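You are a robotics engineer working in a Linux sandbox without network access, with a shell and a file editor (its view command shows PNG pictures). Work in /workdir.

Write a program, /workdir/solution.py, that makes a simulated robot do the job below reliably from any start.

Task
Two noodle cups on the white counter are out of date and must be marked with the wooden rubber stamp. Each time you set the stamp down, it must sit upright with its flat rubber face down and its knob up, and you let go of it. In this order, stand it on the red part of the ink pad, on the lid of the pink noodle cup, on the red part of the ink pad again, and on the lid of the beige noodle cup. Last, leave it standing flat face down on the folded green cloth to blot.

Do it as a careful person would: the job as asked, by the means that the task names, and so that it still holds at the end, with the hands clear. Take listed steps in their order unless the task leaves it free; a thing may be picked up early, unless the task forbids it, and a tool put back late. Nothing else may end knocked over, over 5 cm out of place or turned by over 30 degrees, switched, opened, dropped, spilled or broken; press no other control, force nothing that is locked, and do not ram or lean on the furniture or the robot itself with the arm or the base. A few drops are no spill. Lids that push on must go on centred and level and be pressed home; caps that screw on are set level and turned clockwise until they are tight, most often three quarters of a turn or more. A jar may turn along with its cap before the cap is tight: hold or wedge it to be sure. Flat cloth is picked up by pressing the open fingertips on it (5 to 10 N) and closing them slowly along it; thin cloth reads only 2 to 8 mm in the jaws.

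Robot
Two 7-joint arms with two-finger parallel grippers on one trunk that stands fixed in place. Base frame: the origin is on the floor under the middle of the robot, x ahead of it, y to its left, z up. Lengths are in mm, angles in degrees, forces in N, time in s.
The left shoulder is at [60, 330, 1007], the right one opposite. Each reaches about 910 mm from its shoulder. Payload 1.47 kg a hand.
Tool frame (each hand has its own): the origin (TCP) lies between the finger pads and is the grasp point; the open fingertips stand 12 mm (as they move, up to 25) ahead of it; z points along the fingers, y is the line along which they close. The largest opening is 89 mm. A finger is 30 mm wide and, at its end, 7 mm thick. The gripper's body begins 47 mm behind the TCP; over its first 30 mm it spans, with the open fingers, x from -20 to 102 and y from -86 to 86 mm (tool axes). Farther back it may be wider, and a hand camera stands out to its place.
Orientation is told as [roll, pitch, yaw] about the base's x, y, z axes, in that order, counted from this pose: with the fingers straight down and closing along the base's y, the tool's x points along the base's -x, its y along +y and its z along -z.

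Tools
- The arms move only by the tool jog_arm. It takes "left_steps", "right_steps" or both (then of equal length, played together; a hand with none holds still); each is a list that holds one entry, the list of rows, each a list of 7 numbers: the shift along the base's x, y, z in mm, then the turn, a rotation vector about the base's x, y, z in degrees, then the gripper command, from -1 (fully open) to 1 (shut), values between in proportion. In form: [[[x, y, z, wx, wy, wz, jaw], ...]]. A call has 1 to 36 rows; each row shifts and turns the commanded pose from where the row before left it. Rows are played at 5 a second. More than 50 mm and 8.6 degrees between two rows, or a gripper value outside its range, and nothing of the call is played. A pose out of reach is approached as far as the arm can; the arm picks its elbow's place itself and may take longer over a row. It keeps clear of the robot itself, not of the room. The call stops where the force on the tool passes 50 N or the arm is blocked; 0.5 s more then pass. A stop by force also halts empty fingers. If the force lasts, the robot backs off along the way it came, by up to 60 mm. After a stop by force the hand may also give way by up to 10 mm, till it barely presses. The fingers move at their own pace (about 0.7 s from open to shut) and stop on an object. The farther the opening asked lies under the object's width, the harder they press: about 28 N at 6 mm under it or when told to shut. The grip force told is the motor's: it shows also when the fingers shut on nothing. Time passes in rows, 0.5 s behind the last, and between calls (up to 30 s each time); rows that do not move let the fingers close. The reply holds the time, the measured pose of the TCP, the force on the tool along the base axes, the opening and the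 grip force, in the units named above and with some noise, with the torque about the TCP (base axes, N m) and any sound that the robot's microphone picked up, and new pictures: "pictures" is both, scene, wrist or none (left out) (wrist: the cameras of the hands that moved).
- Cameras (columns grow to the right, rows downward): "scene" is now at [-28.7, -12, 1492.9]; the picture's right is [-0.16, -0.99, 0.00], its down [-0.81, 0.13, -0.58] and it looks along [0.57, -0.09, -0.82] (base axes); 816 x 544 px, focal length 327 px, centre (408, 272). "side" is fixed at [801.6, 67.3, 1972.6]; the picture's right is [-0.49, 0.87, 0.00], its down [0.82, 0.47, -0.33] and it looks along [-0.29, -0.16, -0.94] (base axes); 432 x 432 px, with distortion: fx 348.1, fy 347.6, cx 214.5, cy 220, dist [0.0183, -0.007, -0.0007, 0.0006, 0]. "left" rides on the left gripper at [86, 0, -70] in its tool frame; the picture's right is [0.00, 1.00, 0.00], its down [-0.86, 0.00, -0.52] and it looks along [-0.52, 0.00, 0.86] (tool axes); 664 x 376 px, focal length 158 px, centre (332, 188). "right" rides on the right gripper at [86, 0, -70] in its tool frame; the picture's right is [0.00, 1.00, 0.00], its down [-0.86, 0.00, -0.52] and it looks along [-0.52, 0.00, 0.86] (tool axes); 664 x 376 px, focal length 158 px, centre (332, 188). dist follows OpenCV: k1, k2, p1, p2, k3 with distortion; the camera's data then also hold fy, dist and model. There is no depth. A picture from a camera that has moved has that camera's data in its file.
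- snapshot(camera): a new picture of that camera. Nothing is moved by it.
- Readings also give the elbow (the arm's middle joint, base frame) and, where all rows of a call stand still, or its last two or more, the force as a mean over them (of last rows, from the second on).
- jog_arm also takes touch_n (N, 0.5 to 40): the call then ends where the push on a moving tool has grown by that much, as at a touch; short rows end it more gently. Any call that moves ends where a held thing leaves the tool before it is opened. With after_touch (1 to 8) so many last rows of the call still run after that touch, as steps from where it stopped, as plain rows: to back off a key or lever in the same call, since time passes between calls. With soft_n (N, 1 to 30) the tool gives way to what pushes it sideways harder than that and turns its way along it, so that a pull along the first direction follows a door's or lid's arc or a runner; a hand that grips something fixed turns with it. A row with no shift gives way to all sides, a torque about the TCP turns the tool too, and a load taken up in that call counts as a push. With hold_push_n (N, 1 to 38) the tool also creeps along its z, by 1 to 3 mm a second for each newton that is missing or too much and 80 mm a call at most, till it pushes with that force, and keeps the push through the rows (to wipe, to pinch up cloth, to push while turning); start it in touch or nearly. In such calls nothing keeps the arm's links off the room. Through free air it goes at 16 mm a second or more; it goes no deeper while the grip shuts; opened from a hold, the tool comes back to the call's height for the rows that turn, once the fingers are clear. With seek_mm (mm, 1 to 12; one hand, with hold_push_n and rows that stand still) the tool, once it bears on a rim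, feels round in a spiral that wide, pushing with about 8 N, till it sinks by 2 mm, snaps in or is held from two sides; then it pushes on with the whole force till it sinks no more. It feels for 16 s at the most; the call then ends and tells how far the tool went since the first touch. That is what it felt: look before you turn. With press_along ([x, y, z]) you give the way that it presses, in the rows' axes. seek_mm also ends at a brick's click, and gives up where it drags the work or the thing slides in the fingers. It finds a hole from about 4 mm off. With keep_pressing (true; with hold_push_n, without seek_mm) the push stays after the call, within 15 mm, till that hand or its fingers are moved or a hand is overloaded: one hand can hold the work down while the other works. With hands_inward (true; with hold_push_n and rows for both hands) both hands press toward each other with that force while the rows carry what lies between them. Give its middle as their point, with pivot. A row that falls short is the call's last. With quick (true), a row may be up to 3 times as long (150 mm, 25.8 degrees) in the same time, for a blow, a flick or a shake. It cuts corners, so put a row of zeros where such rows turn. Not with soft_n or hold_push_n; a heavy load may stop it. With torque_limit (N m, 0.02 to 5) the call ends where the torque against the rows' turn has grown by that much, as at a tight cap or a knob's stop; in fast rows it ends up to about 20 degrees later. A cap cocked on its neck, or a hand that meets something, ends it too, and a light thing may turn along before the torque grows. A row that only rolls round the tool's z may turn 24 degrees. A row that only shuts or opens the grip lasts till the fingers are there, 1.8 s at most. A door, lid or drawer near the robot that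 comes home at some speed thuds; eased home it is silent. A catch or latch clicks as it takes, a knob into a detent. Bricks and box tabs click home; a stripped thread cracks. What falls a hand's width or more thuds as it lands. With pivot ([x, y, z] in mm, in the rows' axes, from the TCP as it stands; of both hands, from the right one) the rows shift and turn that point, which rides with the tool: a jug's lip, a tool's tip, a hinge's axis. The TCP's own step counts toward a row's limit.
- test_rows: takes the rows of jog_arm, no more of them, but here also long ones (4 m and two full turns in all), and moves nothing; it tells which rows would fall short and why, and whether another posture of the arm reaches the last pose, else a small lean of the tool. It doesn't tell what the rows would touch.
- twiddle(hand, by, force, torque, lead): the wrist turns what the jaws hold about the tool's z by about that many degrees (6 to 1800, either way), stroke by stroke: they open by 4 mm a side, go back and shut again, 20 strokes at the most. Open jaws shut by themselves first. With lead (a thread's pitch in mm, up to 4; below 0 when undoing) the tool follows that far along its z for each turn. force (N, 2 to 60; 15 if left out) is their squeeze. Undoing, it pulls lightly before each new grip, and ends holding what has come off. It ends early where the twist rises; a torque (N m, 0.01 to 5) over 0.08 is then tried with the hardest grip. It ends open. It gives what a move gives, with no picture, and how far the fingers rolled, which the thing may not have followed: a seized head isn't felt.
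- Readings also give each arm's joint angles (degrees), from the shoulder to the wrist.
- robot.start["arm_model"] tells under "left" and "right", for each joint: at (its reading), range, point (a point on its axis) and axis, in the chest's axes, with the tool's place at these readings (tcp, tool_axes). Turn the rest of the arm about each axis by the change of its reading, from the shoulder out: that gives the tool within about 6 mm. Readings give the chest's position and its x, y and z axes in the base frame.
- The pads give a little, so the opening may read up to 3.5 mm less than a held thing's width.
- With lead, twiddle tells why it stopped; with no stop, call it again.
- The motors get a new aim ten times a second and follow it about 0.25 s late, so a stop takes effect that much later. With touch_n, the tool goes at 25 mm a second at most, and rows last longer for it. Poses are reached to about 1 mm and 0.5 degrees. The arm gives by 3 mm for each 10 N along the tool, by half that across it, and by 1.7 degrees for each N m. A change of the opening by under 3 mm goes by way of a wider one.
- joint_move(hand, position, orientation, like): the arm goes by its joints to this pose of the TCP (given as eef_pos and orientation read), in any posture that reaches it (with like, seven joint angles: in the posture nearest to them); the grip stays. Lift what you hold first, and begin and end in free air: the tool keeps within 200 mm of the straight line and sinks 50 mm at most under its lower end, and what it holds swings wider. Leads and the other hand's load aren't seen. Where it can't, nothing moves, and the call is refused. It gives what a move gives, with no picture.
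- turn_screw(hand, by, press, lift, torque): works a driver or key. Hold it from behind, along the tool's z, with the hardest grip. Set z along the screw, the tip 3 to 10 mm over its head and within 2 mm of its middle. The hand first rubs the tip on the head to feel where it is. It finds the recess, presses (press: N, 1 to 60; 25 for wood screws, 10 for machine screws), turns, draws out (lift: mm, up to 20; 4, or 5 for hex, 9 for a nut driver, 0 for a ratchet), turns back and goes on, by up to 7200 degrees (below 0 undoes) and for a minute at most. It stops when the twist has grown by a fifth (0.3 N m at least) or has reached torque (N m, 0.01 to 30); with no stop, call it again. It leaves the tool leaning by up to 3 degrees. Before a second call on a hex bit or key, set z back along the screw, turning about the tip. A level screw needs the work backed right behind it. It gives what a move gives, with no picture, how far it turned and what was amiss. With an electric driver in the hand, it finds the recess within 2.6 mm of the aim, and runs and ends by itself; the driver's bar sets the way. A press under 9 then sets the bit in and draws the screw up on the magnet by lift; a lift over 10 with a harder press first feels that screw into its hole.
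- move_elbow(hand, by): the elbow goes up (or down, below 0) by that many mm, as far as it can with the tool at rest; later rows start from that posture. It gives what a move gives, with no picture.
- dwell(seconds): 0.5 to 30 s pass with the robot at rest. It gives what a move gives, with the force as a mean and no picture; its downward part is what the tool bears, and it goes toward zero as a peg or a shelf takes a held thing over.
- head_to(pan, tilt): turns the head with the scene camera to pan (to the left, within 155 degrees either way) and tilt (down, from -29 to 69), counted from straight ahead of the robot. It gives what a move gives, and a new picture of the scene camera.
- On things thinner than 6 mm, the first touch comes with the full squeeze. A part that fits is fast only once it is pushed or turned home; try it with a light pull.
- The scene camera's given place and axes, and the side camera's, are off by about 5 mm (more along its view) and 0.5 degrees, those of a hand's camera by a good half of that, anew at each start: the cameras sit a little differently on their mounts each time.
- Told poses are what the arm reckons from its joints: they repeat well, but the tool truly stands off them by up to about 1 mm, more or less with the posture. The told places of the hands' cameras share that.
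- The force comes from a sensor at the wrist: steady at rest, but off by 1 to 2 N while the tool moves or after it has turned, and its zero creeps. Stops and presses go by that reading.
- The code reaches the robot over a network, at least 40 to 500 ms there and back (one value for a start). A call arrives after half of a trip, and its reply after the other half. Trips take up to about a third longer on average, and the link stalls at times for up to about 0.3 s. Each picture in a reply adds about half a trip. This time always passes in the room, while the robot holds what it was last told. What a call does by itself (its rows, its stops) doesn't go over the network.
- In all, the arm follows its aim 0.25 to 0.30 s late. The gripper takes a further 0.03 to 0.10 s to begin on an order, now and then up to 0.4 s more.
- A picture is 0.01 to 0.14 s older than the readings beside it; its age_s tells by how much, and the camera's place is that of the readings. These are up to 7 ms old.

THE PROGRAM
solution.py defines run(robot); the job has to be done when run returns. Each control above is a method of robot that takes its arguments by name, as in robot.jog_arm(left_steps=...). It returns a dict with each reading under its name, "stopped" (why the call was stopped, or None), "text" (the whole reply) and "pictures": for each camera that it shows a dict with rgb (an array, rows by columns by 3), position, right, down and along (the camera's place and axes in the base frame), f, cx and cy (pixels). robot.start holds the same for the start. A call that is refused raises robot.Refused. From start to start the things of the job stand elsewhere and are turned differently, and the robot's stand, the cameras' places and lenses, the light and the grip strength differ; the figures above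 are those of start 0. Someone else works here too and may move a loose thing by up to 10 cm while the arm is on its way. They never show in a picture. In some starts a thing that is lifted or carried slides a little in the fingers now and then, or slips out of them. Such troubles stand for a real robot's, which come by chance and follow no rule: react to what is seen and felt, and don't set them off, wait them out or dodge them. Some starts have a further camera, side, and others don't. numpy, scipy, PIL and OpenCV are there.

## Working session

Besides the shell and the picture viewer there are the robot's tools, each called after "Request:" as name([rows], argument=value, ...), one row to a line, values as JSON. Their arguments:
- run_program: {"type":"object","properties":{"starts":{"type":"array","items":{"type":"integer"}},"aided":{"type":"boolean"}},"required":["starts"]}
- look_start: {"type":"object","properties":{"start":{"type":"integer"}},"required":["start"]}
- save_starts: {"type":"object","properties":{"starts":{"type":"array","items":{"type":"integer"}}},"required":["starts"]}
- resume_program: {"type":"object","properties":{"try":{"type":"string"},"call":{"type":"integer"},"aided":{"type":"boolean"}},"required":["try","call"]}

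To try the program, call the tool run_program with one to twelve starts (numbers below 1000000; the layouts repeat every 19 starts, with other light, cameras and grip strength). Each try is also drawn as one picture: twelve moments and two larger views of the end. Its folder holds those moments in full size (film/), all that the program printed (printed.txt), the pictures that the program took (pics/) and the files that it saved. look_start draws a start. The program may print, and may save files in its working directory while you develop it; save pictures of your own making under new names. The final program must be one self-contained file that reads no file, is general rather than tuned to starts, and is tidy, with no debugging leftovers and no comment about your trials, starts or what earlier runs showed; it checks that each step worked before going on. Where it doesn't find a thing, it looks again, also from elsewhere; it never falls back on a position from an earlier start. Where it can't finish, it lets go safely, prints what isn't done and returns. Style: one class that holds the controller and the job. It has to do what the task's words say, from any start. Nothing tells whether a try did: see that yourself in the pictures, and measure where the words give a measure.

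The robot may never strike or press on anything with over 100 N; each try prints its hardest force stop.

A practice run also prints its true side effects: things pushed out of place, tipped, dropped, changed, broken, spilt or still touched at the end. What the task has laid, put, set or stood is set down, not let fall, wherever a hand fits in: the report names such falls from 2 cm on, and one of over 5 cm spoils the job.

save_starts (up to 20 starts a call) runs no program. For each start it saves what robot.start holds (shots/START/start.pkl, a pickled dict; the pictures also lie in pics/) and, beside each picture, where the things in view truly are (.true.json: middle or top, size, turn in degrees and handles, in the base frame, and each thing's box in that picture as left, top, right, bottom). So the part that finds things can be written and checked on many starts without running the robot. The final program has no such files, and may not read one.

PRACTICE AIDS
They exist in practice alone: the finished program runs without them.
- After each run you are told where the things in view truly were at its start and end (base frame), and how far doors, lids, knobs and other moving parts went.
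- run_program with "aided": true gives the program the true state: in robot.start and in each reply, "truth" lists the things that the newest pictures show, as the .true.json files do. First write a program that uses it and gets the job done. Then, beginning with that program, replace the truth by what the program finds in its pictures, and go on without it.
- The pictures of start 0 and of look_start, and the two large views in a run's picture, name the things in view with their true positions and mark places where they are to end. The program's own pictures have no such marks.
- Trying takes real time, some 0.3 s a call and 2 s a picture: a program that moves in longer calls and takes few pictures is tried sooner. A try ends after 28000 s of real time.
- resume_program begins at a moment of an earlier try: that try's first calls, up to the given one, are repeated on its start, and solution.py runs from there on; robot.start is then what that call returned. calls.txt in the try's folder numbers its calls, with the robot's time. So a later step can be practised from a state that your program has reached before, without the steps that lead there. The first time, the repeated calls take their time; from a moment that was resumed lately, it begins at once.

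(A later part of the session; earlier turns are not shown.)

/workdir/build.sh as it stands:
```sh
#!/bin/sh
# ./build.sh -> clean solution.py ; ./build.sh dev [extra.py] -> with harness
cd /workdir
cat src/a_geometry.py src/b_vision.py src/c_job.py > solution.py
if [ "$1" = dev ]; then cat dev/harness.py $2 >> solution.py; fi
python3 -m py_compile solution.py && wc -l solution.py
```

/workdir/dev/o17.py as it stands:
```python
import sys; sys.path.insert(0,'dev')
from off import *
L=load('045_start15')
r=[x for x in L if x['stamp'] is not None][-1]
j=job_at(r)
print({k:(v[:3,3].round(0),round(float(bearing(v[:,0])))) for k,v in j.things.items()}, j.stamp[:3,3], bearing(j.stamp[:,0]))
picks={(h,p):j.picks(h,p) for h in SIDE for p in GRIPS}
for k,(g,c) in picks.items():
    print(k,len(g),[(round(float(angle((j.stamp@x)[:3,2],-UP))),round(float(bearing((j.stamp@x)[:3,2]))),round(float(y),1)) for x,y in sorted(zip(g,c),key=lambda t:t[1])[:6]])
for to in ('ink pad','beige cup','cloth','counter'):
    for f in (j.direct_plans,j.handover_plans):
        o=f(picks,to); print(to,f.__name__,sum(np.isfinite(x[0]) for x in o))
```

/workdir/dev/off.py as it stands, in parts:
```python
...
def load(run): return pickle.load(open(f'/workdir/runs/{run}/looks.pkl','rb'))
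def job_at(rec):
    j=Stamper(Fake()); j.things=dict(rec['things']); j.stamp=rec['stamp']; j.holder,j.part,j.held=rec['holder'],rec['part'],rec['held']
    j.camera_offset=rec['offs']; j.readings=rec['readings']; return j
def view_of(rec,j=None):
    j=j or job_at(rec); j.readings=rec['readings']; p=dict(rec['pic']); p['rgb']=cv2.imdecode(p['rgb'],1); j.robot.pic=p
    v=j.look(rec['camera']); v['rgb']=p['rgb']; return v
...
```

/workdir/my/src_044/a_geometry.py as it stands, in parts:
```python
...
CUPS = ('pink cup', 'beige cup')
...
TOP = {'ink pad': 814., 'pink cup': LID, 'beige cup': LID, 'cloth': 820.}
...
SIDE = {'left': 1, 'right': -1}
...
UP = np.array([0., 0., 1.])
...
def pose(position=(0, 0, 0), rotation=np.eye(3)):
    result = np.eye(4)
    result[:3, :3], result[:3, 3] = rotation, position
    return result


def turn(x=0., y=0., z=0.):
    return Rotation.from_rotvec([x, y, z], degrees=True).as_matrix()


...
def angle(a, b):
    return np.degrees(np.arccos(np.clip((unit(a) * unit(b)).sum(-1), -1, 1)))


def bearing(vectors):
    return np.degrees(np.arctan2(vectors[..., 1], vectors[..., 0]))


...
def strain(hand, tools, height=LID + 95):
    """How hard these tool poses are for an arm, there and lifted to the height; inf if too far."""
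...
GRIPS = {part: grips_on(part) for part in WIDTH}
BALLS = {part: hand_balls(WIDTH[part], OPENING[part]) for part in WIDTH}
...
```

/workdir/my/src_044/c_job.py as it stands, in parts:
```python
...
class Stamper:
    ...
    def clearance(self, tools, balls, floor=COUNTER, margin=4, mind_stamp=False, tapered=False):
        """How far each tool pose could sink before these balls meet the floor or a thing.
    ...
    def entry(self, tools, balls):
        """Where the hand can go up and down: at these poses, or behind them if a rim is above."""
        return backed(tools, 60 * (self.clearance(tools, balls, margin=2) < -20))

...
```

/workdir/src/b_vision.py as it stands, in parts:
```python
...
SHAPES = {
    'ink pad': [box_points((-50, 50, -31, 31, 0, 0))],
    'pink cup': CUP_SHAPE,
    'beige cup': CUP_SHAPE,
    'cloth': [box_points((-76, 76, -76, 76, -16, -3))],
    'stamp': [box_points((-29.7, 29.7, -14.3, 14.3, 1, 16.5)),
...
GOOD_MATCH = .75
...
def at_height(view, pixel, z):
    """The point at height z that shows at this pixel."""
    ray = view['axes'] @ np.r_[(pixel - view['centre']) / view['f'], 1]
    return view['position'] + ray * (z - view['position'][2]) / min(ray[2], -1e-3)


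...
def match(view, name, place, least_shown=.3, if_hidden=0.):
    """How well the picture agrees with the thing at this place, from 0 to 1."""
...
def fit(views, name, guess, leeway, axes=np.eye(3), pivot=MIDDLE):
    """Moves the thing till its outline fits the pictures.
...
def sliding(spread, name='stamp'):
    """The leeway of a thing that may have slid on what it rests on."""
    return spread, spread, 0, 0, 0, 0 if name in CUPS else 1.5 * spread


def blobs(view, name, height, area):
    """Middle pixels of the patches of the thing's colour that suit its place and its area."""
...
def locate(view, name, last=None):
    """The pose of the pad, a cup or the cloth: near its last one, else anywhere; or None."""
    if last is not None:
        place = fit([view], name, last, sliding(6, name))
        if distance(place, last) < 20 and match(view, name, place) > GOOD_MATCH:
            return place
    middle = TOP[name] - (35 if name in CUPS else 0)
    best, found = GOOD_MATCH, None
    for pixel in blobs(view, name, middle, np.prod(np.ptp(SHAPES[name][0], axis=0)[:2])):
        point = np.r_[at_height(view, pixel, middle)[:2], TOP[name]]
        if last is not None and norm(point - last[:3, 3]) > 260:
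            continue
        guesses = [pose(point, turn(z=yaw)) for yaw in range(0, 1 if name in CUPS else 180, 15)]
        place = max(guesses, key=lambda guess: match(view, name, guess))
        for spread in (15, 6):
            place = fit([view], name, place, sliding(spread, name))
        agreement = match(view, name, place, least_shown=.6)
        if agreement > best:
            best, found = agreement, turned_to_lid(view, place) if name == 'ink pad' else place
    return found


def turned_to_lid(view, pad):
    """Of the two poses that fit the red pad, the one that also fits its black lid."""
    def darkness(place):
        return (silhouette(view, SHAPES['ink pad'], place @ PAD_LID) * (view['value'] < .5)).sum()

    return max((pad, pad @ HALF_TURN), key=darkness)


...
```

```bash
cd /workdir && sed -i "s/^j=job_at(r)/j=job_at(L[-1]); j.stamp=pose((723,11,800),turn(z=[t for t in [L[-1]['truth']]][0]['rubber stamp']['yaw'] if isinstance(L[-1]['truth'],dict) else 0))/" dev/o17.py && python3 dev/o17.py; sed -n 19,32p runs/045_start15/out.txt | cut -c1-260
```

```text
{'pink cup': (array([712.,  98., 912.]), 0), 'beige cup': (array([ 685., -334.,  912.]), 0), 'ink pad': (array([ 701., -121.,  814.]), 13), 'cloth': (array([631., 380., 820.]), 44)} [723.  11. 800.] 9.0
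('left', 'knob') 0 []
('left', 'ends') 0 []
('left', 'sides') 0 []
('right', 'knob') 0 []
('right', 'ends') 0 []
('right', 'sides') 0 []
ink pad direct_plans 0
ink pad handover_plans 0
beige cup direct_plans 0
beige cup handover_plans 0
cloth direct_plans 0
cloth handover_plans 0
counter direct_plans 0
counter handover_plans 0
DROP 1 near [ 719.  -17. 1000.] call 29
    ! 29 ['heard: thud'] None
On the way to the ink pad: the stamp slipped out of the fingers.
  40.5 #33 look ['left'] beig ink  cpu 0.1
  46.6 #35 rest ['left']  cpu 0.0
  50.1 #38 look ['right'] beig ink  pink cpu 0.1
  52.1 #41 look ['right'] beig ink  pink cpu 0.1
  52.1 #41 inspect [] True | knob [723.  12. 861.] tilt 0 yaw 13 err [1. 2. 0.] true tilt 0 yaw 9.0 cpu 1.5
FOUND [722.0, 10.0, 839.0] tilt 0 err [1. 2. 0.] axis err 0 est tilt 0
  52.1 #41 choose_grip ['ink pad']  cpu 11.0
  52.1 #41 draw_out []  cpu 0.0
On the way to the ink pad: no hand could take the stamp where it was.
  52.1 #42 look ['right'] beig ink  pink cpu 0.1
  67.1 #45 look ['right'] beig ink  pink cpu 0.1
```

```bash
cd /workdir && cat >> dev/o17.py <<'EOF'
grips,costs=GRIPS['knob']; tools=j.stamp@grips; B=BALLS['knob']
lift=np.maximum(-j.clearance(tools,B,tapered=True),0)
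ent=j.entry(tools,B)
for i in np.argsort(lift)[:24]:
    t=tools[i]
    print(round(float(angle(t[:3,2],-UP))),round(float(bearing(t[:3,2]))),'cam',round(t[2,0],1),'lift',round(lift[i],1),'entry',round(float(j.clearance(ent[i],B,margin=4)),1),'strain',[round(float(strain(h,t)),1) for h in SIDE])
EOF
python3 dev/o17.py | tail -24
```

```text
20 99 cam 0.3 lift 0.0 entry 82.4 strain [inf, inf]
36 99 cam 0.6 lift 0.0 entry 85.9 strain [inf, inf]
28 99 cam 0.5 lift 0.0 entry 91.0 strain [inf, inf]
28 99 cam -0.5 lift 0.0 entry 91.0 strain [inf, inf]
20 84 cam -0.3 lift 0.0 entry 95.5 strain [inf, inf]
20 99 cam -0.3 lift 0.0 entry 95.5 strain [inf, inf]
36 99 cam -0.6 lift 0.0 entry 79.0 strain [inf, inf]
20 84 cam 0.3 lift 0.0 entry 82.4 strain [inf, inf]
10 99 cam -0.2 lift 27.3 entry 94.0 strain [inf, inf]
10 84 cam -0.2 lift 27.3 entry -6.7 strain [inf, inf]
10 84 cam 0.2 lift 27.3 entry -6.7 strain [inf, inf]
10 99 cam 0.2 lift 27.3 entry 76.3 strain [inf, inf]
10 114 cam -0.2 lift 28.4 entry -6.7 strain [inf, inf]
10 114 cam 0.2 lift 28.4 entry -6.7 strain [inf, inf]
10 -96 cam -0.2 lift 33.6 entry -11.9 strain [inf, inf]
10 -81 cam -0.2 lift 33.6 entry -11.9 strain [inf, inf]
10 -96 cam 0.2 lift 33.6 entry -11.9 strain [inf, inf]
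10 -81 cam 0.2 lift 33.6 entry -11.9 strain [inf, inf]
10 -66 cam 0.2 lift 35.5 entry -11.9 strain [inf, inf]
10 -66 cam -0.2 lift 35.5 entry -11.9 strain [inf, inf]
20 -81 cam -0.3 lift 37.2 entry -16.5 strain [inf, inf]
20 -81 cam 0.3 lift 37.2 entry -16.5 strain [inf, inf]
20 -96 cam 0.3 lift 38.1 entry -16.5 strain [inf, inf]
20 -96 cam -0.3 lift 38.1 entry -16.5 strain [inf, inf]
```

```bash
cd /workdir && cat dev/x_drop.py; echo ------; cat dev/x_last.py; echo ------; cat dev/x_held.py; sed -n 100,125p runs/045_start6/calls.txt | cut -c1-150
```

```text
# practice drill: drops are injected on carries; every look is logged with the truth
import os as _os
def _true_pose(t):
    c = np.array(t['centre']); z = unit(np.array(t['handles'][0]) - c); best = None
    if t['tilt'] < 2: return pose(c - [0, 0, 39], turn(z=t['yaw']))
    u = unit(np.cross(z, UP + [1e-3, 0, 0])); v = np.cross(z, u)
    for a in np.radians(np.arange(0, 360, 3)):
        x = u * np.cos(a) + v * np.sin(a); R = np.column_stack([x, np.cross(z, x), z]); P = pose(c - 39 * z, R)
        zs = apply(P, STAMP_POINTS)[:, 2]
        e = abs(zs.min() - t['foot_top_z'][0]) + abs(zs.max() - t['foot_top_z'][1]) + .3 * abs((bearing(x) - t['yaw'] + 180) % 360 - 180)
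        if best is None or e < best[0]: best = e, P
    return best[1]
def _setup(job, px, DROPS=3):
    globals()['STEPS'] = STEPS * 2 if DROPS else STEPS[:1]
    rng = np.random.default_rng(int(abs(job.readings['right_eef_pos'][0]) * 10) + SEED)
    st = {'n': 0, 'armed': False}; log = []
    def hook(name, kw):
        if name != 'jog_arm' or not job.holder or not st['armed'] or 'touch_n' in kw: return
        key = job.holder + '_steps'
        if key not in kw: return
        rows = kw[key][0]
        for i in range(len(rows) - 1):
            st['left'] -= 1
            if st['left'] <= 0:
                jaw = 1 - 2 * (WIDTH[job.part] + 12) / 89
                rows = rows[:i] + [r[:6] + [jaw] for r in (rows[i:i + 2])] + [[0] * 6 + [jaw]] + [[0] * 6 + [1]] * 4
                st['armed'] = False; st['n'] += 1; st['gap'] = 1
                print(f'DROP {st["n"]} near', np.round(job.tool(job.holder)[:3, 3] + np.sum(rows, 0)[:3]), 'call', px.n)
                return {key: [rows]}
    px.hook = hook
    th = job.take_hold
    def take_hold(hand, part, stamp):
        th(hand, part, stamp)
        if stamp[2, 2] > .95 and st['n'] < DROPS and not st['armed'] and not st.get('gap'):
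            st['armed'] = True; st['left'] = rng.integers(6, 26)
    job.take_hold = take_hold
    so = job.stand_on
    def stand_on(t): so(t); st['gap'] = 0; st['armed'] = False
    job.stand_on = stand_on
    cg = job.choose_grip
    def choose_grip(t):
        r = cg(t); st['stuck'] = 0 if r else st.get('stuck', 0) + 1
        if st['stuck'] > STUCK: raise LookupError('drill: stuck')
        return r
    job.choose_grip = choose_grip
    lk = job.look
    def look(camera):
        keep = {}
        snap = px.r.snapshot
        class R:
            def __getattr__(s, n): return getattr(px, n)
            def snapshot(s, camera):
                r = px.snapshot(camera=camera); keep.update(r['pictures'][camera]); return r
        before = dict(things=dict(job.things), stamp=job.stamp, holder=job.holder, part=job.part, held=job.held, offs=dict(job.camera_offset),
                      readings={k: v for k, v in job.readings.items() if k not in ('pictures', 'text', 'truth')})
        job.robot = R(); v = lk(camera); job.robot = px
        keep['rgb'] = cv2.imencode('.png', keep['rgb'])[1]
        log.append(dict(before, n=px.n, camera=camera, pic=keep, truth=dict(px.truth), by=[f.name for f in _tb.extract_stack()][-6:]))
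        return v
    job.look = look
    fs = job.find_stamp
    def find_stamp():
        try: fs()
        except LookupError:
            t = px.truth['rubber stamp']; print('MISSED', t['centre'], t['tilt'], px.n)
            if t['centre'][2] < 790: raise
            job.stamp = _true_pose(t); return
        t = px.truth['rubber stamp']; P = _true_pose(t)
        print('FOUND' if st['n'] else ' found', t['centre'], 'tilt', t['tilt'], 'err', np.round(apply(job.stamp, HOLD['knob'][None])[0] - t['handles'][0]), 'axis err', round(angle(P[:3, 2], job.stamp[:3, 2])), 'est tilt', round(angle(job.stamp[:3, 2], UP)))
    job.find_stamp = find_stamp
    rn = job.run
    def run():
        try: rn()
        finally: _pickle.dump(log, open('looks.pkl', 'wb'))
    job.run = run
SEED = 11; STUCK = 4
------

def _setup(job, px):
    f = job.stand_on
    job.stand_on = lambda target: target == 'cloth' and f(target)
    g = job.pass_on
    def pass_on(target):
        _pickle.dump(dict(things=job.things, holder=job.holder, part=job.part, held=job.held, readings={k: v for k, v in job.readings.items() if k != 'pictures'}, offs=job.camera_offset, stamp=None), open('state.pkl', 'wb'))
        return g(target)
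    job.pass_on = pass_on
    globals()['ROUNDS_PER_STEP'] = 2
------
# practice drill: drops are injected on carries; every look is logged with the truth
import os as _os
def _true_pose(t):
    c = np.array(t['centre']); z = unit(np.array(t['handles'][0]) - c); best = None
    if t['tilt'] < 2: return pose(c - [0, 0, 39], turn(z=t['yaw']))
    u = unit(np.cross(z, UP + [1e-3, 0, 0])); v = np.cross(z, u)
    for a in np.radians(np.arange(0, 360, 3)):
        x = u * np.cos(a) + v * np.sin(a); R = np.column_stack([x, np.cross(z, x), z]); P = pose(c - 39 * z, R)
        zs = apply(P, STAMP_POINTS)[:, 2]
        e = abs(zs.min() - t['foot_top_z'][0]) + abs(zs.max() - t['foot_top_z'][1]) + .3 * abs((bearing(x) - t['yaw'] + 180) % 360 - 180)
        if best is None or e < best[0]: best = e, P
    return best[1]

def _setup(job, px, HAND='right', PART='ends'):
    f = job.stand_on
    job.stand_on = lambda target: target == 'cloth' and f(target)
    def get_ready():
        job.jaws[HAND] = 0; job.look('scene'); job.look(HAND)
        t = px.truth['rubber stamp']; job.holder, job.part, job.held = HAND, PART, inv(job.tool(HAND)) @ _true_pose(t)
        print(' held', np.round(job.held, 2), job.readings[HAND + '_joint angles'], np.round(job.tool(HAND), 2))
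        _pickle.dump(dict(things=job.things, holder=job.holder, part=job.part, held=job.held, readings={k: v for k, v in job.readings.items() if k != 'pictures'}, offs=job.camera_offset, stamp=None), open('state.pkl', 'wb'))
    job.get_ready = get_ready
    globals()['ROUNDS_PER_STEP'] = ROUNDS
ROUNDS = 6
100 120.0 s jog_arm
101 122.7 s jog_arm
102 122.9 s snapshot
103 124.4 s jog_arm
104 125.7 s jog_arm
105 127.1 s jog_arm
106 127.3 s snapshot
107 127.7 s test_rows
108 128.0 s test_rows
109 128.2 s snapshot
110 131.0 s jog_arm
111 131.2 s snapshot
112 133.9 s jog_arm
113 134.1 s snapshot
114 136.7 s jog_arm
115 136.9 s snapshot
116 139.5 s jog_arm
117 139.7 s snapshot
118 142.0 s jog_arm
119 142.2 s snapshot
120 143.6 s jog_arm
121 143.8 s snapshot
122 146.2 s jog_arm
123 146.4 s test_rows
124 146.7 s test_rows
125 146.8 s snapshot
```

```bash
cd /workdir && sed 's/def _setup(job, px, DROPS=3)/def _setup(job, px, DROPS=0)/' dev/x_drop.py > dev/x_drop0.py && ./build.sh dev dev/x_drop0.py
```

```text
1548 solution.py
```

Request:
resume_program(try="045_start6", call=96, aided=true)

```text
start 6: the program ran to its end; ended at 212 s after 81 calls; force stops 0; side effects: none; picture: runs/046_start6/film.png
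truly, at the start (base frame, mm): rubber stamp middle [614.0, -56.0, 839.0], turned 132.0 degrees; ink pad top [543.0, -179.0, 814.0], turned -98.0 degrees; prawn noodle cup middle [769.0, 27.0, 856.0], turned -99.0 degrees; mushroom noodle cup middle [677.0, -355.0, 856.0], turned 110.0 degrees; folded cleaning cloth middle [702.0, 251.0, 810.0], turned 150.0 degrees; ink pad middle [579.0, -184.0, 808.0], turned -98.0 degrees
truly, at the end (base frame, mm): rubber stamp middle [550.0, -179.0, 853.0], turned 82.0 degrees; ink pad top [543.0, -179.0, 814.0], turned -98.0 degrees; prawn noodle cup middle [776.0, 43.0, 856.0], turned -108.0 degrees; mushroom noodle cup middle [676.0, -358.0, 856.0], turned 111.0 degrees; folded cleaning cloth middle [702.0, 251.0, 810.0], turned 150.0 degrees
truly, parts that move: rusk price key slides from 0 (shut) to 2 (open) mm: -0 at the start, -0 to -0 on the way, -0 at the end; sweets price key slides from 0 (shut) to 2 (open) mm: -0 at the start, -0 to -0 on the way, -0 at the end; biscuit price key slides from 0 (shut) to 2 (open) mm: -0 at the start, -0 to -0 on the way, -0 at the end; print key slides from 0 (shut) to 2 (open) mm: -0 at the start, -0 to -0 on the way, -0 at the end; left counter drawer slides from 0 (shut) to 380 (open) mm: 0 at the start, 0 to 0 on the way, 0 at the end; shop scale tare button slides from 0 (shut) to 2 (open) mm: -0 at the start, -0 to -0 on the way, -0 at the end; printer lid turns from 0 (shut) to 105 (open) degrees: -0 at the start, -0 to -0 on the way, -0 at the end
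>ink pad: the ink pad is not seen where it was.
>ink pad: the stamp is not where it was.
Both cups are stamped and the stamp stands on the cloth.
```

```bash
cd /workdir && cut -c1-230 runs/046_start6/out.txt; grep -n "prawn\|pink" runs/045_start6/printed.txt | head -3
cat > dev/o18.py <<'EOF'
import sys; sys.path.insert(0,'dev')
from off import *
L=load(sys.argv[1]); last=None
for r in L:
    t=r['truth'].get('prawn noodle cup')
    if t and (last is None or norm(np.array(t['centre'])-last)>1.5): last=np.array(t['centre']); print(r['n'],last)
EOF
python3 dev/o18.py 045_start6
```

```text
 117.0 #1 rest ['left']  cpu 0.0
 121.1 #4 rest ['right']  cpu 0.0
 122.6 #7 look ['scene'] beig clot ink  pink ERR ink pad 15 ERR pink cup 16 ERR beige cup 15 ERR cloth 23 cpu 0.4
 122.6 #8 look ['scene'] beig clot ink  pink ERR ink pad 15 ERR pink cup 16 ERR beige cup 15 ERR cloth 23 cpu 0.1
 127.9 #11 look ['right'] beig ink  pink cpu 0.1
 130.1 #14 look ['right'] beig ink  pink cpu 0.1
 133.9 #17 look ['right'] beig clot ink  pink ERR cloth 23 cpu 0.1
 135.9 #20 look ['right'] beig ink  pink cpu 0.2
 135.9 #20 inspect [] True | knob [ 734. -190.  816.] tilt 90 yaw 157 err [-2. -0.  0.] true tilt 89 yaw -23.0 cpu 3.4
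 found [744.0, -170.0, 816.0] tilt 89 err [-2. -0.  0.] axis err 1 est tilt 90
 135.9 #21 choose_grip ['ink pad'] right knob tilt 30 head 67 strain 1.4 cam 0.5 cpu 0.3
 141.0 #23 look ['right'] ink  cpu 0.1
 141.0 #23 watch_stamp ['right']  | knob [ 736. -192.  816.] tilt 90 yaw 157 err [ 0. -2.  0.] true tilt 89 yaw -23.0 cpu 0.2
 145.4 #26 look ['right'] ink  cpu 0.1
 145.4 #26 watch_stamp ['right']  | knob [ 736. -192.  816.] tilt 90 yaw 157 err [ 0. -2.  0.] true tilt 89 yaw -23.0 cpu 0.2
 148.3 #28 take_hold ['right', 'knob']  | knob [ 736. -192.  816.] tilt 90 yaw 157 err [-1. -2.  0.] true tilt 89 yaw -22.0 w 30.9 F [0.2, -0.2, 0.1] j [-14.  45.  26.  87.  15.  38. -76.] cpu 0.0
 149.7 #30 look ['scene'] beig clot ink  pink ERR cloth 23 | knob [ 736. -192.  836.] tilt 90 yaw 157 err [-1. -2. -0.] true tilt 89 yaw -22.0 cpu 0.2
 149.7 #31 choose_spot ['ink pad'] [0. 0.] cpu 0.0
 149.7 #33 look ['right'] ink  | knob [ 736. -192.  836.] tilt 90 yaw 157 err [ 0. -2.  1.] true tilt 89 yaw -22.0 cpu 0.1
 153.7 #35 look ['right'] pink | knob [ 726. -188.  909.] tilt 88 yaw 118 err [-1. -1.  0.] true tilt 87 yaw -62.0 cpu 0.3
 156.6 #37 look ['right'] ink  | knob [ 701. -190.  883.] tilt 79 yaw 131 err [-1. -1.  0.] true tilt 78 yaw -48.0 cpu 0.1
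 159.3 #39 look ['right'] beig ink  | knob [ 641. -191.  898.] tilt 55 yaw -177 err [-1. -1.  2.] true tilt 54 yaw 4.0 cpu 0.1
 162.1 #41 look ['right'] beig ink  pink ERR pink cup 9 ERR beige cup 10 | knob [ 578. -186.  904.] tilt 24 yaw -125 err [-0. -0.  2.] true tilt 23 yaw 55.0 cpu 0.1
 164.7 #42 carry []  cpu 1.1
 164.7 #43 look ['right'] beig ink  pink ERR pink cup 9 ERR beige cup 16 | knob [ 544. -182.  900.] tilt 0 yaw -98 err [-1.  0.  1.] true tilt 1 yaw 82.0 cpu 0.1
 166.2 #45 look ['right'] beig ink  pink ERR pink cup 9 ERR beige cup 20 | knob [ 549. -181.  893.] tilt 0 yaw -96 err [-0.  0.  2.] true tilt 1 yaw 84.0 cpu 0.1
 170.7 #47 touch_down ['right']  | knob [ 550. -179.  877.] tilt 0 yaw -97 w 30.9 F [0.4, -0.1, -0.2] j [  37.    1.  -12.  144. -126.   33.  -32.] cpu 0.0
 170.7 #48 look ['right'] beig pink ERR pink cup 9 ERR beige cup 19 | knob [ 550. -179.  877.] tilt 0 yaw -97 err [0. 1. 2.] true tilt 1 yaw 83.0 cpu 0.1
On the way to the ink pad: the ink pad is not seen where it was.
 173.5 #50 look ['right'] beig clot pink ERR pink cup 9 ERR beige cup 9 ERR cloth 23 | knob [ 549. -180.  998.] tilt 0 yaw -97 err [-0.  0.  2.] true tilt 1 yaw 83.0 cpu 0.2
 173.5 #51 look ['scene'] clot ink  pink ERR pink cup 9 ERR cloth 23 | knob [ 549. -180.  998.] tilt 0 yaw -97 err [-0.  0.  2.] true tilt 1 yaw 83.0 cpu 0.2
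 173.5 #52 choose_spot ['ink pad'] [0. 0.] cpu 0.0
 173.5 #54 look ['right'] beig clot pink ERR pink cup 9 ERR cloth 23 | knob [ 549. -180.  998.] tilt 0 yaw -97 err [-0.  0.  2.] true tilt 1 yaw 83.0 cpu 0.2
 178.5 #55 carry []  cpu 0.2
 178.5 #56 look ['right'] beig ink  pink ERR pink cup 9 ERR beige cup 15 | knob [ 550. -179.  900.] tilt 0 yaw -97 err [-0.  1.  2.] true tilt 1 yaw 83.0 cpu 0.1
 180.1 #58 look ['right'] beig ink  pink ERR pink cup 9 ERR beige cup 19 | knob [ 548. -180.  893.] tilt 0 yaw -98 err [-1.  0.  2.] true tilt 1 yaw 82.0 cpu 0.1
 184.6 #60 touch_down ['right']  | knob [ 549. -179.  877.] tilt 0 yaw -98 w 30.9 F [0.0, 0.0, 0.8] j [  35.    1.  -10.  144. -124.   34.  -33.] cpu 0.0
 184.6 #61 look ['right'] beig pink ERR pink cup 9 ERR beige cup 19 | knob [ 549. -179.  877.] tilt 0 yaw -98 err [-1.  0.  2.] true tilt 1 yaw 82.0 cpu 0.2
 188.1 #64 look ['right'] beig ink  pink ERR pink cup 9 ERR beige cup 15 cpu 0.2
On the way to the ink pad: the stamp is not where it was.
 191.0 #66 look ['right'] beig pink ERR pink cup 9 cpu 0.2
 199.8 #68 rest ['right']  cpu 0.0
 199.8 #69 look ['scene'] beig clot pink ERR pink cup 9 ERR cloth 23 cpu 0.2
 204.2 #72 look ['right'] beig cpu 0.2
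 206.4 #75 look ['right'] beig pink ERR pink cup 9 cpu 0.2
 206.4 #75 inspect [] True | knob [ 549. -179.  875.] tilt 0 yaw 81 err [-1.  0.  0.] true tilt 0 yaw 82.0 cpu 2.2
 found [550.0, -179.0, 853.0] tilt 0 err [-1.  0.  0.] axis err 0 est tilt 0
 206.4 #75 stand_on ['ink pad']  cpu 12.6
 211.9 #77 rest ['right']  cpu 0.0
 211.9 #78 look ['scene'] beig clot ink  pink ERR pink cup 9 ERR cloth 23 cpu 0.2
Both cups are stamped and the stamp stands on the cloth.
offsets {'left': array([ 0.1, -1. , -3.2]), 'right': array([ 3.5,  2.7, -5.2])}
6 [769.  27. 856.]
84 [776.  43. 856.]
```

```bash
cd /workdir && grep -n "OPEN_PAD" -B3 -A3 my/src_038/*.py; grep -n "HALF_TURN\|PAD_LID\|gap_to\|turned_to_lid" src/*.py; cat dev/o13.py
```

```text
my/src_038/a_geometry.py-24-# Seen from above, each thing is a box with rounded corners: half length, half width, radius.
my/src_038/a_geometry.py-25-FOOTPRINT = {'ink pad': (45, 26, 10), 'pink cup': (0, 0, 72), 'beige cup': (0, 0, 72),
my/src_038/a_geometry.py-26-             'cloth': (65, 65, 15)}
my/src_038/a_geometry.py:27:OPEN_PAD = (20, 73, 35)  # with its lid, on whichever side that lies
my/src_038/a_geometry.py-28-WORK_AREA = np.array([[400., -760.], [1000., 560.]])
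my/src_038/a_geometry.py-29-
my/src_038/a_geometry.py-30-SIDE = {'left': 1, 'right': -1}
--
my/src_038/c_job.py-431-        pulls = np.array([turn(z=way) @ [length, 0, 0]
my/src_038/c_job.py-432-                          for way in range(0, 360, 15) for length in (40, 75)])
my/src_038/c_job.py-433-        swept = apply(self.stamp, STAMP_POINTS) + np.multiply.outer((.3, .6, 1), pulls)[:, :, None]
my/src_038/c_job.py:434:        into_pad = np.maximum(-outside(swept, self.things['ink pad'], OPEN_PAD).min(-1), 0)
my/src_038/c_job.py-435-        pull = pulls[(self.crowding(swept.mean(2)) + 6 * into_pad).sum(0).argmin()]
my/src_038/c_job.py-436-        tools = pointing_at(upper_side(self.stamp))
my/src_038/c_job.py-437-        gap = np.min([cup_gap(self.things[cup], shifted(tools, part * pull), SHUT_BALLS)
--
my/src_038/c_job.py-567-        """How badly the stamp would be placed at these points: near a thing or an edge."""
my/src_038/c_job.py-568-        near = 0
my/src_038/c_job.py-569-        for name, place in self.things.items():
my/src_038/c_job.py:570:            gap = outside(points, place, OPEN_PAD if name == 'ink pad' else FOOTPRINT[name])
my/src_038/c_job.py-571-            near += np.maximum((88 if name in CUPS else 40) - gap, 0)
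my/src_038/c_job.py-572-        (front, back), x = self.free_strip(), points[..., 0]
my/src_038/c_job.py-573-        return near + 4 * np.abs(x - np.clip(x, front + 70, back - 50))
src/a_geometry.py:202:    grips = np.vstack([grips, np.array(grips) @ HALF_TURN])
src/a_geometry.py:275:HALF_TURN = pose(rotation=turn(z=180))
src/a_geometry.py:276:PAD_LID = pose((0, 72, 0))  # where the open lid lies, in the pad's frame
src/b_vision.py:224:    for half_turn in (np.eye(4), HALF_TURN):
src/b_vision.py:265:            best, found = agreement, turned_to_lid(view, place) if name == 'ink pad' else place
src/b_vision.py:269:def turned_to_lid(view, pad):
src/b_vision.py:272:        return (silhouette(view, SHAPES['ink pad'], place @ PAD_LID) * (view['value'] < .5)).sum()
src/b_vision.py:274:    return max((pad, pad @ HALF_TURN), key=darkness)
src/c_job.py:444:        into_pad = np.maximum(-self.gap_to('ink pad', swept).min(-1), 0)
src/c_job.py:582:        near = sum(np.maximum((88 if name in CUPS else 40) - self.gap_to(name, points), 0)
src/c_job.py:587:    def gap_to(self, name, points):
src/c_job.py:589:        places = self.things[name] @ np.array([np.eye(4), PAD_LID][:1 + (name == 'ink pad')])
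# Monte-Carlo with ideal pulls: rounds until the stamp can be taken. argv: N old|new
import sys, off
if sys.argv[2]=='old':
    exec(''.join(open(f'/workdir/my/src_038/{f}').read() for f in ('a_geometry.py','b_vision.py','c_job.py')),off.__dict__)
import o6, pickle, numpy as np
from off import *
pads=pickle.load(open('pads.pkl','rb')); old=o6.things_of
def things_of(s):
    T=old(s)
    if T['ink pad'][:3,1]@pads[s][:3,1]<0: T['ink pad']=T['ink pad']@pose(rotation=turn(z=180))
    return T
o6.things_of=things_of
from o8 import sample, offline
rng=np.random.default_rng(1); res=[]
while len(res)<int(sys.argv[1]):
    s,T,P,end,touch=sample(rng)
    if outside(apply(P,STAMP_POINTS),T['ink pad']@pose((0,72,0)),(55,36,0)).min()<=0: continue
    j=offline(T,P); n=9
    for k in range(1 if end else 4):
        has=sum(len(j.picks(h,p)[1]) for h in SIDE for p in GRIPS)>0
        if has and (sys.argv[2]=='new' or j.choose_grip('ink pad')): n=k; break
        try: j.stamp=shifted(j.stamp,j.choose_pull()[2])
        except RuntimeError: break
    res.append((end,n))
    if n==9 and sys.argv[2]=='new': print(s,'end' if end else 'flat',apply(P,MIDDLE[None])[0,:2].round(),apply(j.stamp,MIDDLE[None])[0,:2].round(),end=' | ')
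res=np.array(res); print()
for e in (0,1): print(sys.argv[2],'end' if e else 'flat',[(n,int(((res[:,0]==e)&(res[:,1]==n)).sum())) for n in (0,1,2,3,9)])
```

```bash
cd /workdir && python3 - <<'EOF'
p='src/b_vision.py'; s=open(p).read()
old=s[s.index("    middle = TOP[name] - (35 if name in CUPS else 0)"):s.index("def turned_to_lid")]
new='''    middle = TOP[name] - (35 if name in CUPS else 0)
    half = {'ink pad': 90, 'cloth': 45}.get(name, 0)  # turned by twice that, it looks the same
    yaws = np.arange(-half, half + 1, 15) + (0 if last is None else bearing(last[:, 0]))
    best, found = GOOD_MATCH, None
    for pixel in blobs(view, name, middle, np.prod(np.ptp(SHAPES[name][0], axis=0)[:2])):
        point = np.r_[at_height(view, pixel, middle)[:2], TOP[name]]
        if last is not None and norm(point - last[:3, 3]) > 260:
            continue
        guesses = [pose(point, turn(z=yaw)) for yaw in yaws]
        place = max(guesses, key=lambda guess: match(view, name, guess))
        for spread in (15, 6):
            place = fit([view], name, place, sliding(spread, name))
        agreement = match(view, name, place, least_shown=.6)
        if agreement > best:
            best, found = agreement, place
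    if name == 'ink pad' and last is None and found is not None:
        return turned_to_lid(view, found)
    return found


'''
s=s.replace(old,new); open(p,'w').write(s)
EOF
cat > dev/o19.py <<'EOF'
import sys; sys.path.insert(0,'dev')
from off import *
import glob
# first sighting on logged scene pictures: position error and the lid's side
for run in sorted(glob.glob('runs/039_start*'))+sorted(glob.glob('runs/045_start*')):
    try: L=load(run[5:])
    except Exception: continue
    r=L[0]; j=job_at(r); j.things={}; v=view_of(r,j)
    t=r['truth']['ink pad']; P=j.things.get('ink pad')
    tl=[x['truth']['ink pad'] for x in L if 'ink pad' in x['truth']]
    tops=[x['top'] for x in tl if 'top' in x]; cs=[x['centre'] for x in tl if 'centre' in x]
    side=(np.array(cs[0])-tops[0])[:2]@P[:2,1] if tops and cs else None
    print(run[5:],sorted(v['seen'])==sorted(TOP),round(float(bearing(P[:,0]))),t['yaw'],side and round(side), round(float(bearing(j.things['cloth'][:,0])-r['truth']['folded cleaning cloth']['yaw']+45)%90-45))
EOF
python3 dev/o19.py
```

```text
039_start0 True -52 -50.0 36 0
039_start11 True -178 -178.0 36 0
039_start14 True -145 -145.0 37 -1
039_start17 True -125 -124.0 36 0
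039_start18 True 16 16.0 36 -1
039_start3 True -131 -131.0 36 -1
039_start5 True 90 92.0 36 -1
039_start8 True -98 -98.0 36 2
045_start1 True -86 -86.0 36 1
045_start12 True 68 68.0 37 0
045_start15 True 12 13.0 37 0
045_start2 True 68 67.0 36 -1
045_start4 True 90 91.0 36 -1
045_start6 True -97 -98.0 36 -1
045_start7 True 115 114.0 36 0
045_start9 True 79 79.0 37 0
```

```bash
cd /workdir && ./build.sh && awk 'length>100' solution.py | wc -l; python3 -m pyflakes solution.py 2>&1 | head; cp -r src my/src_047; cp solution.py my/solution_047.py
```

```text
1401 solution.py
0
python3.13: No module named pyflakes
```

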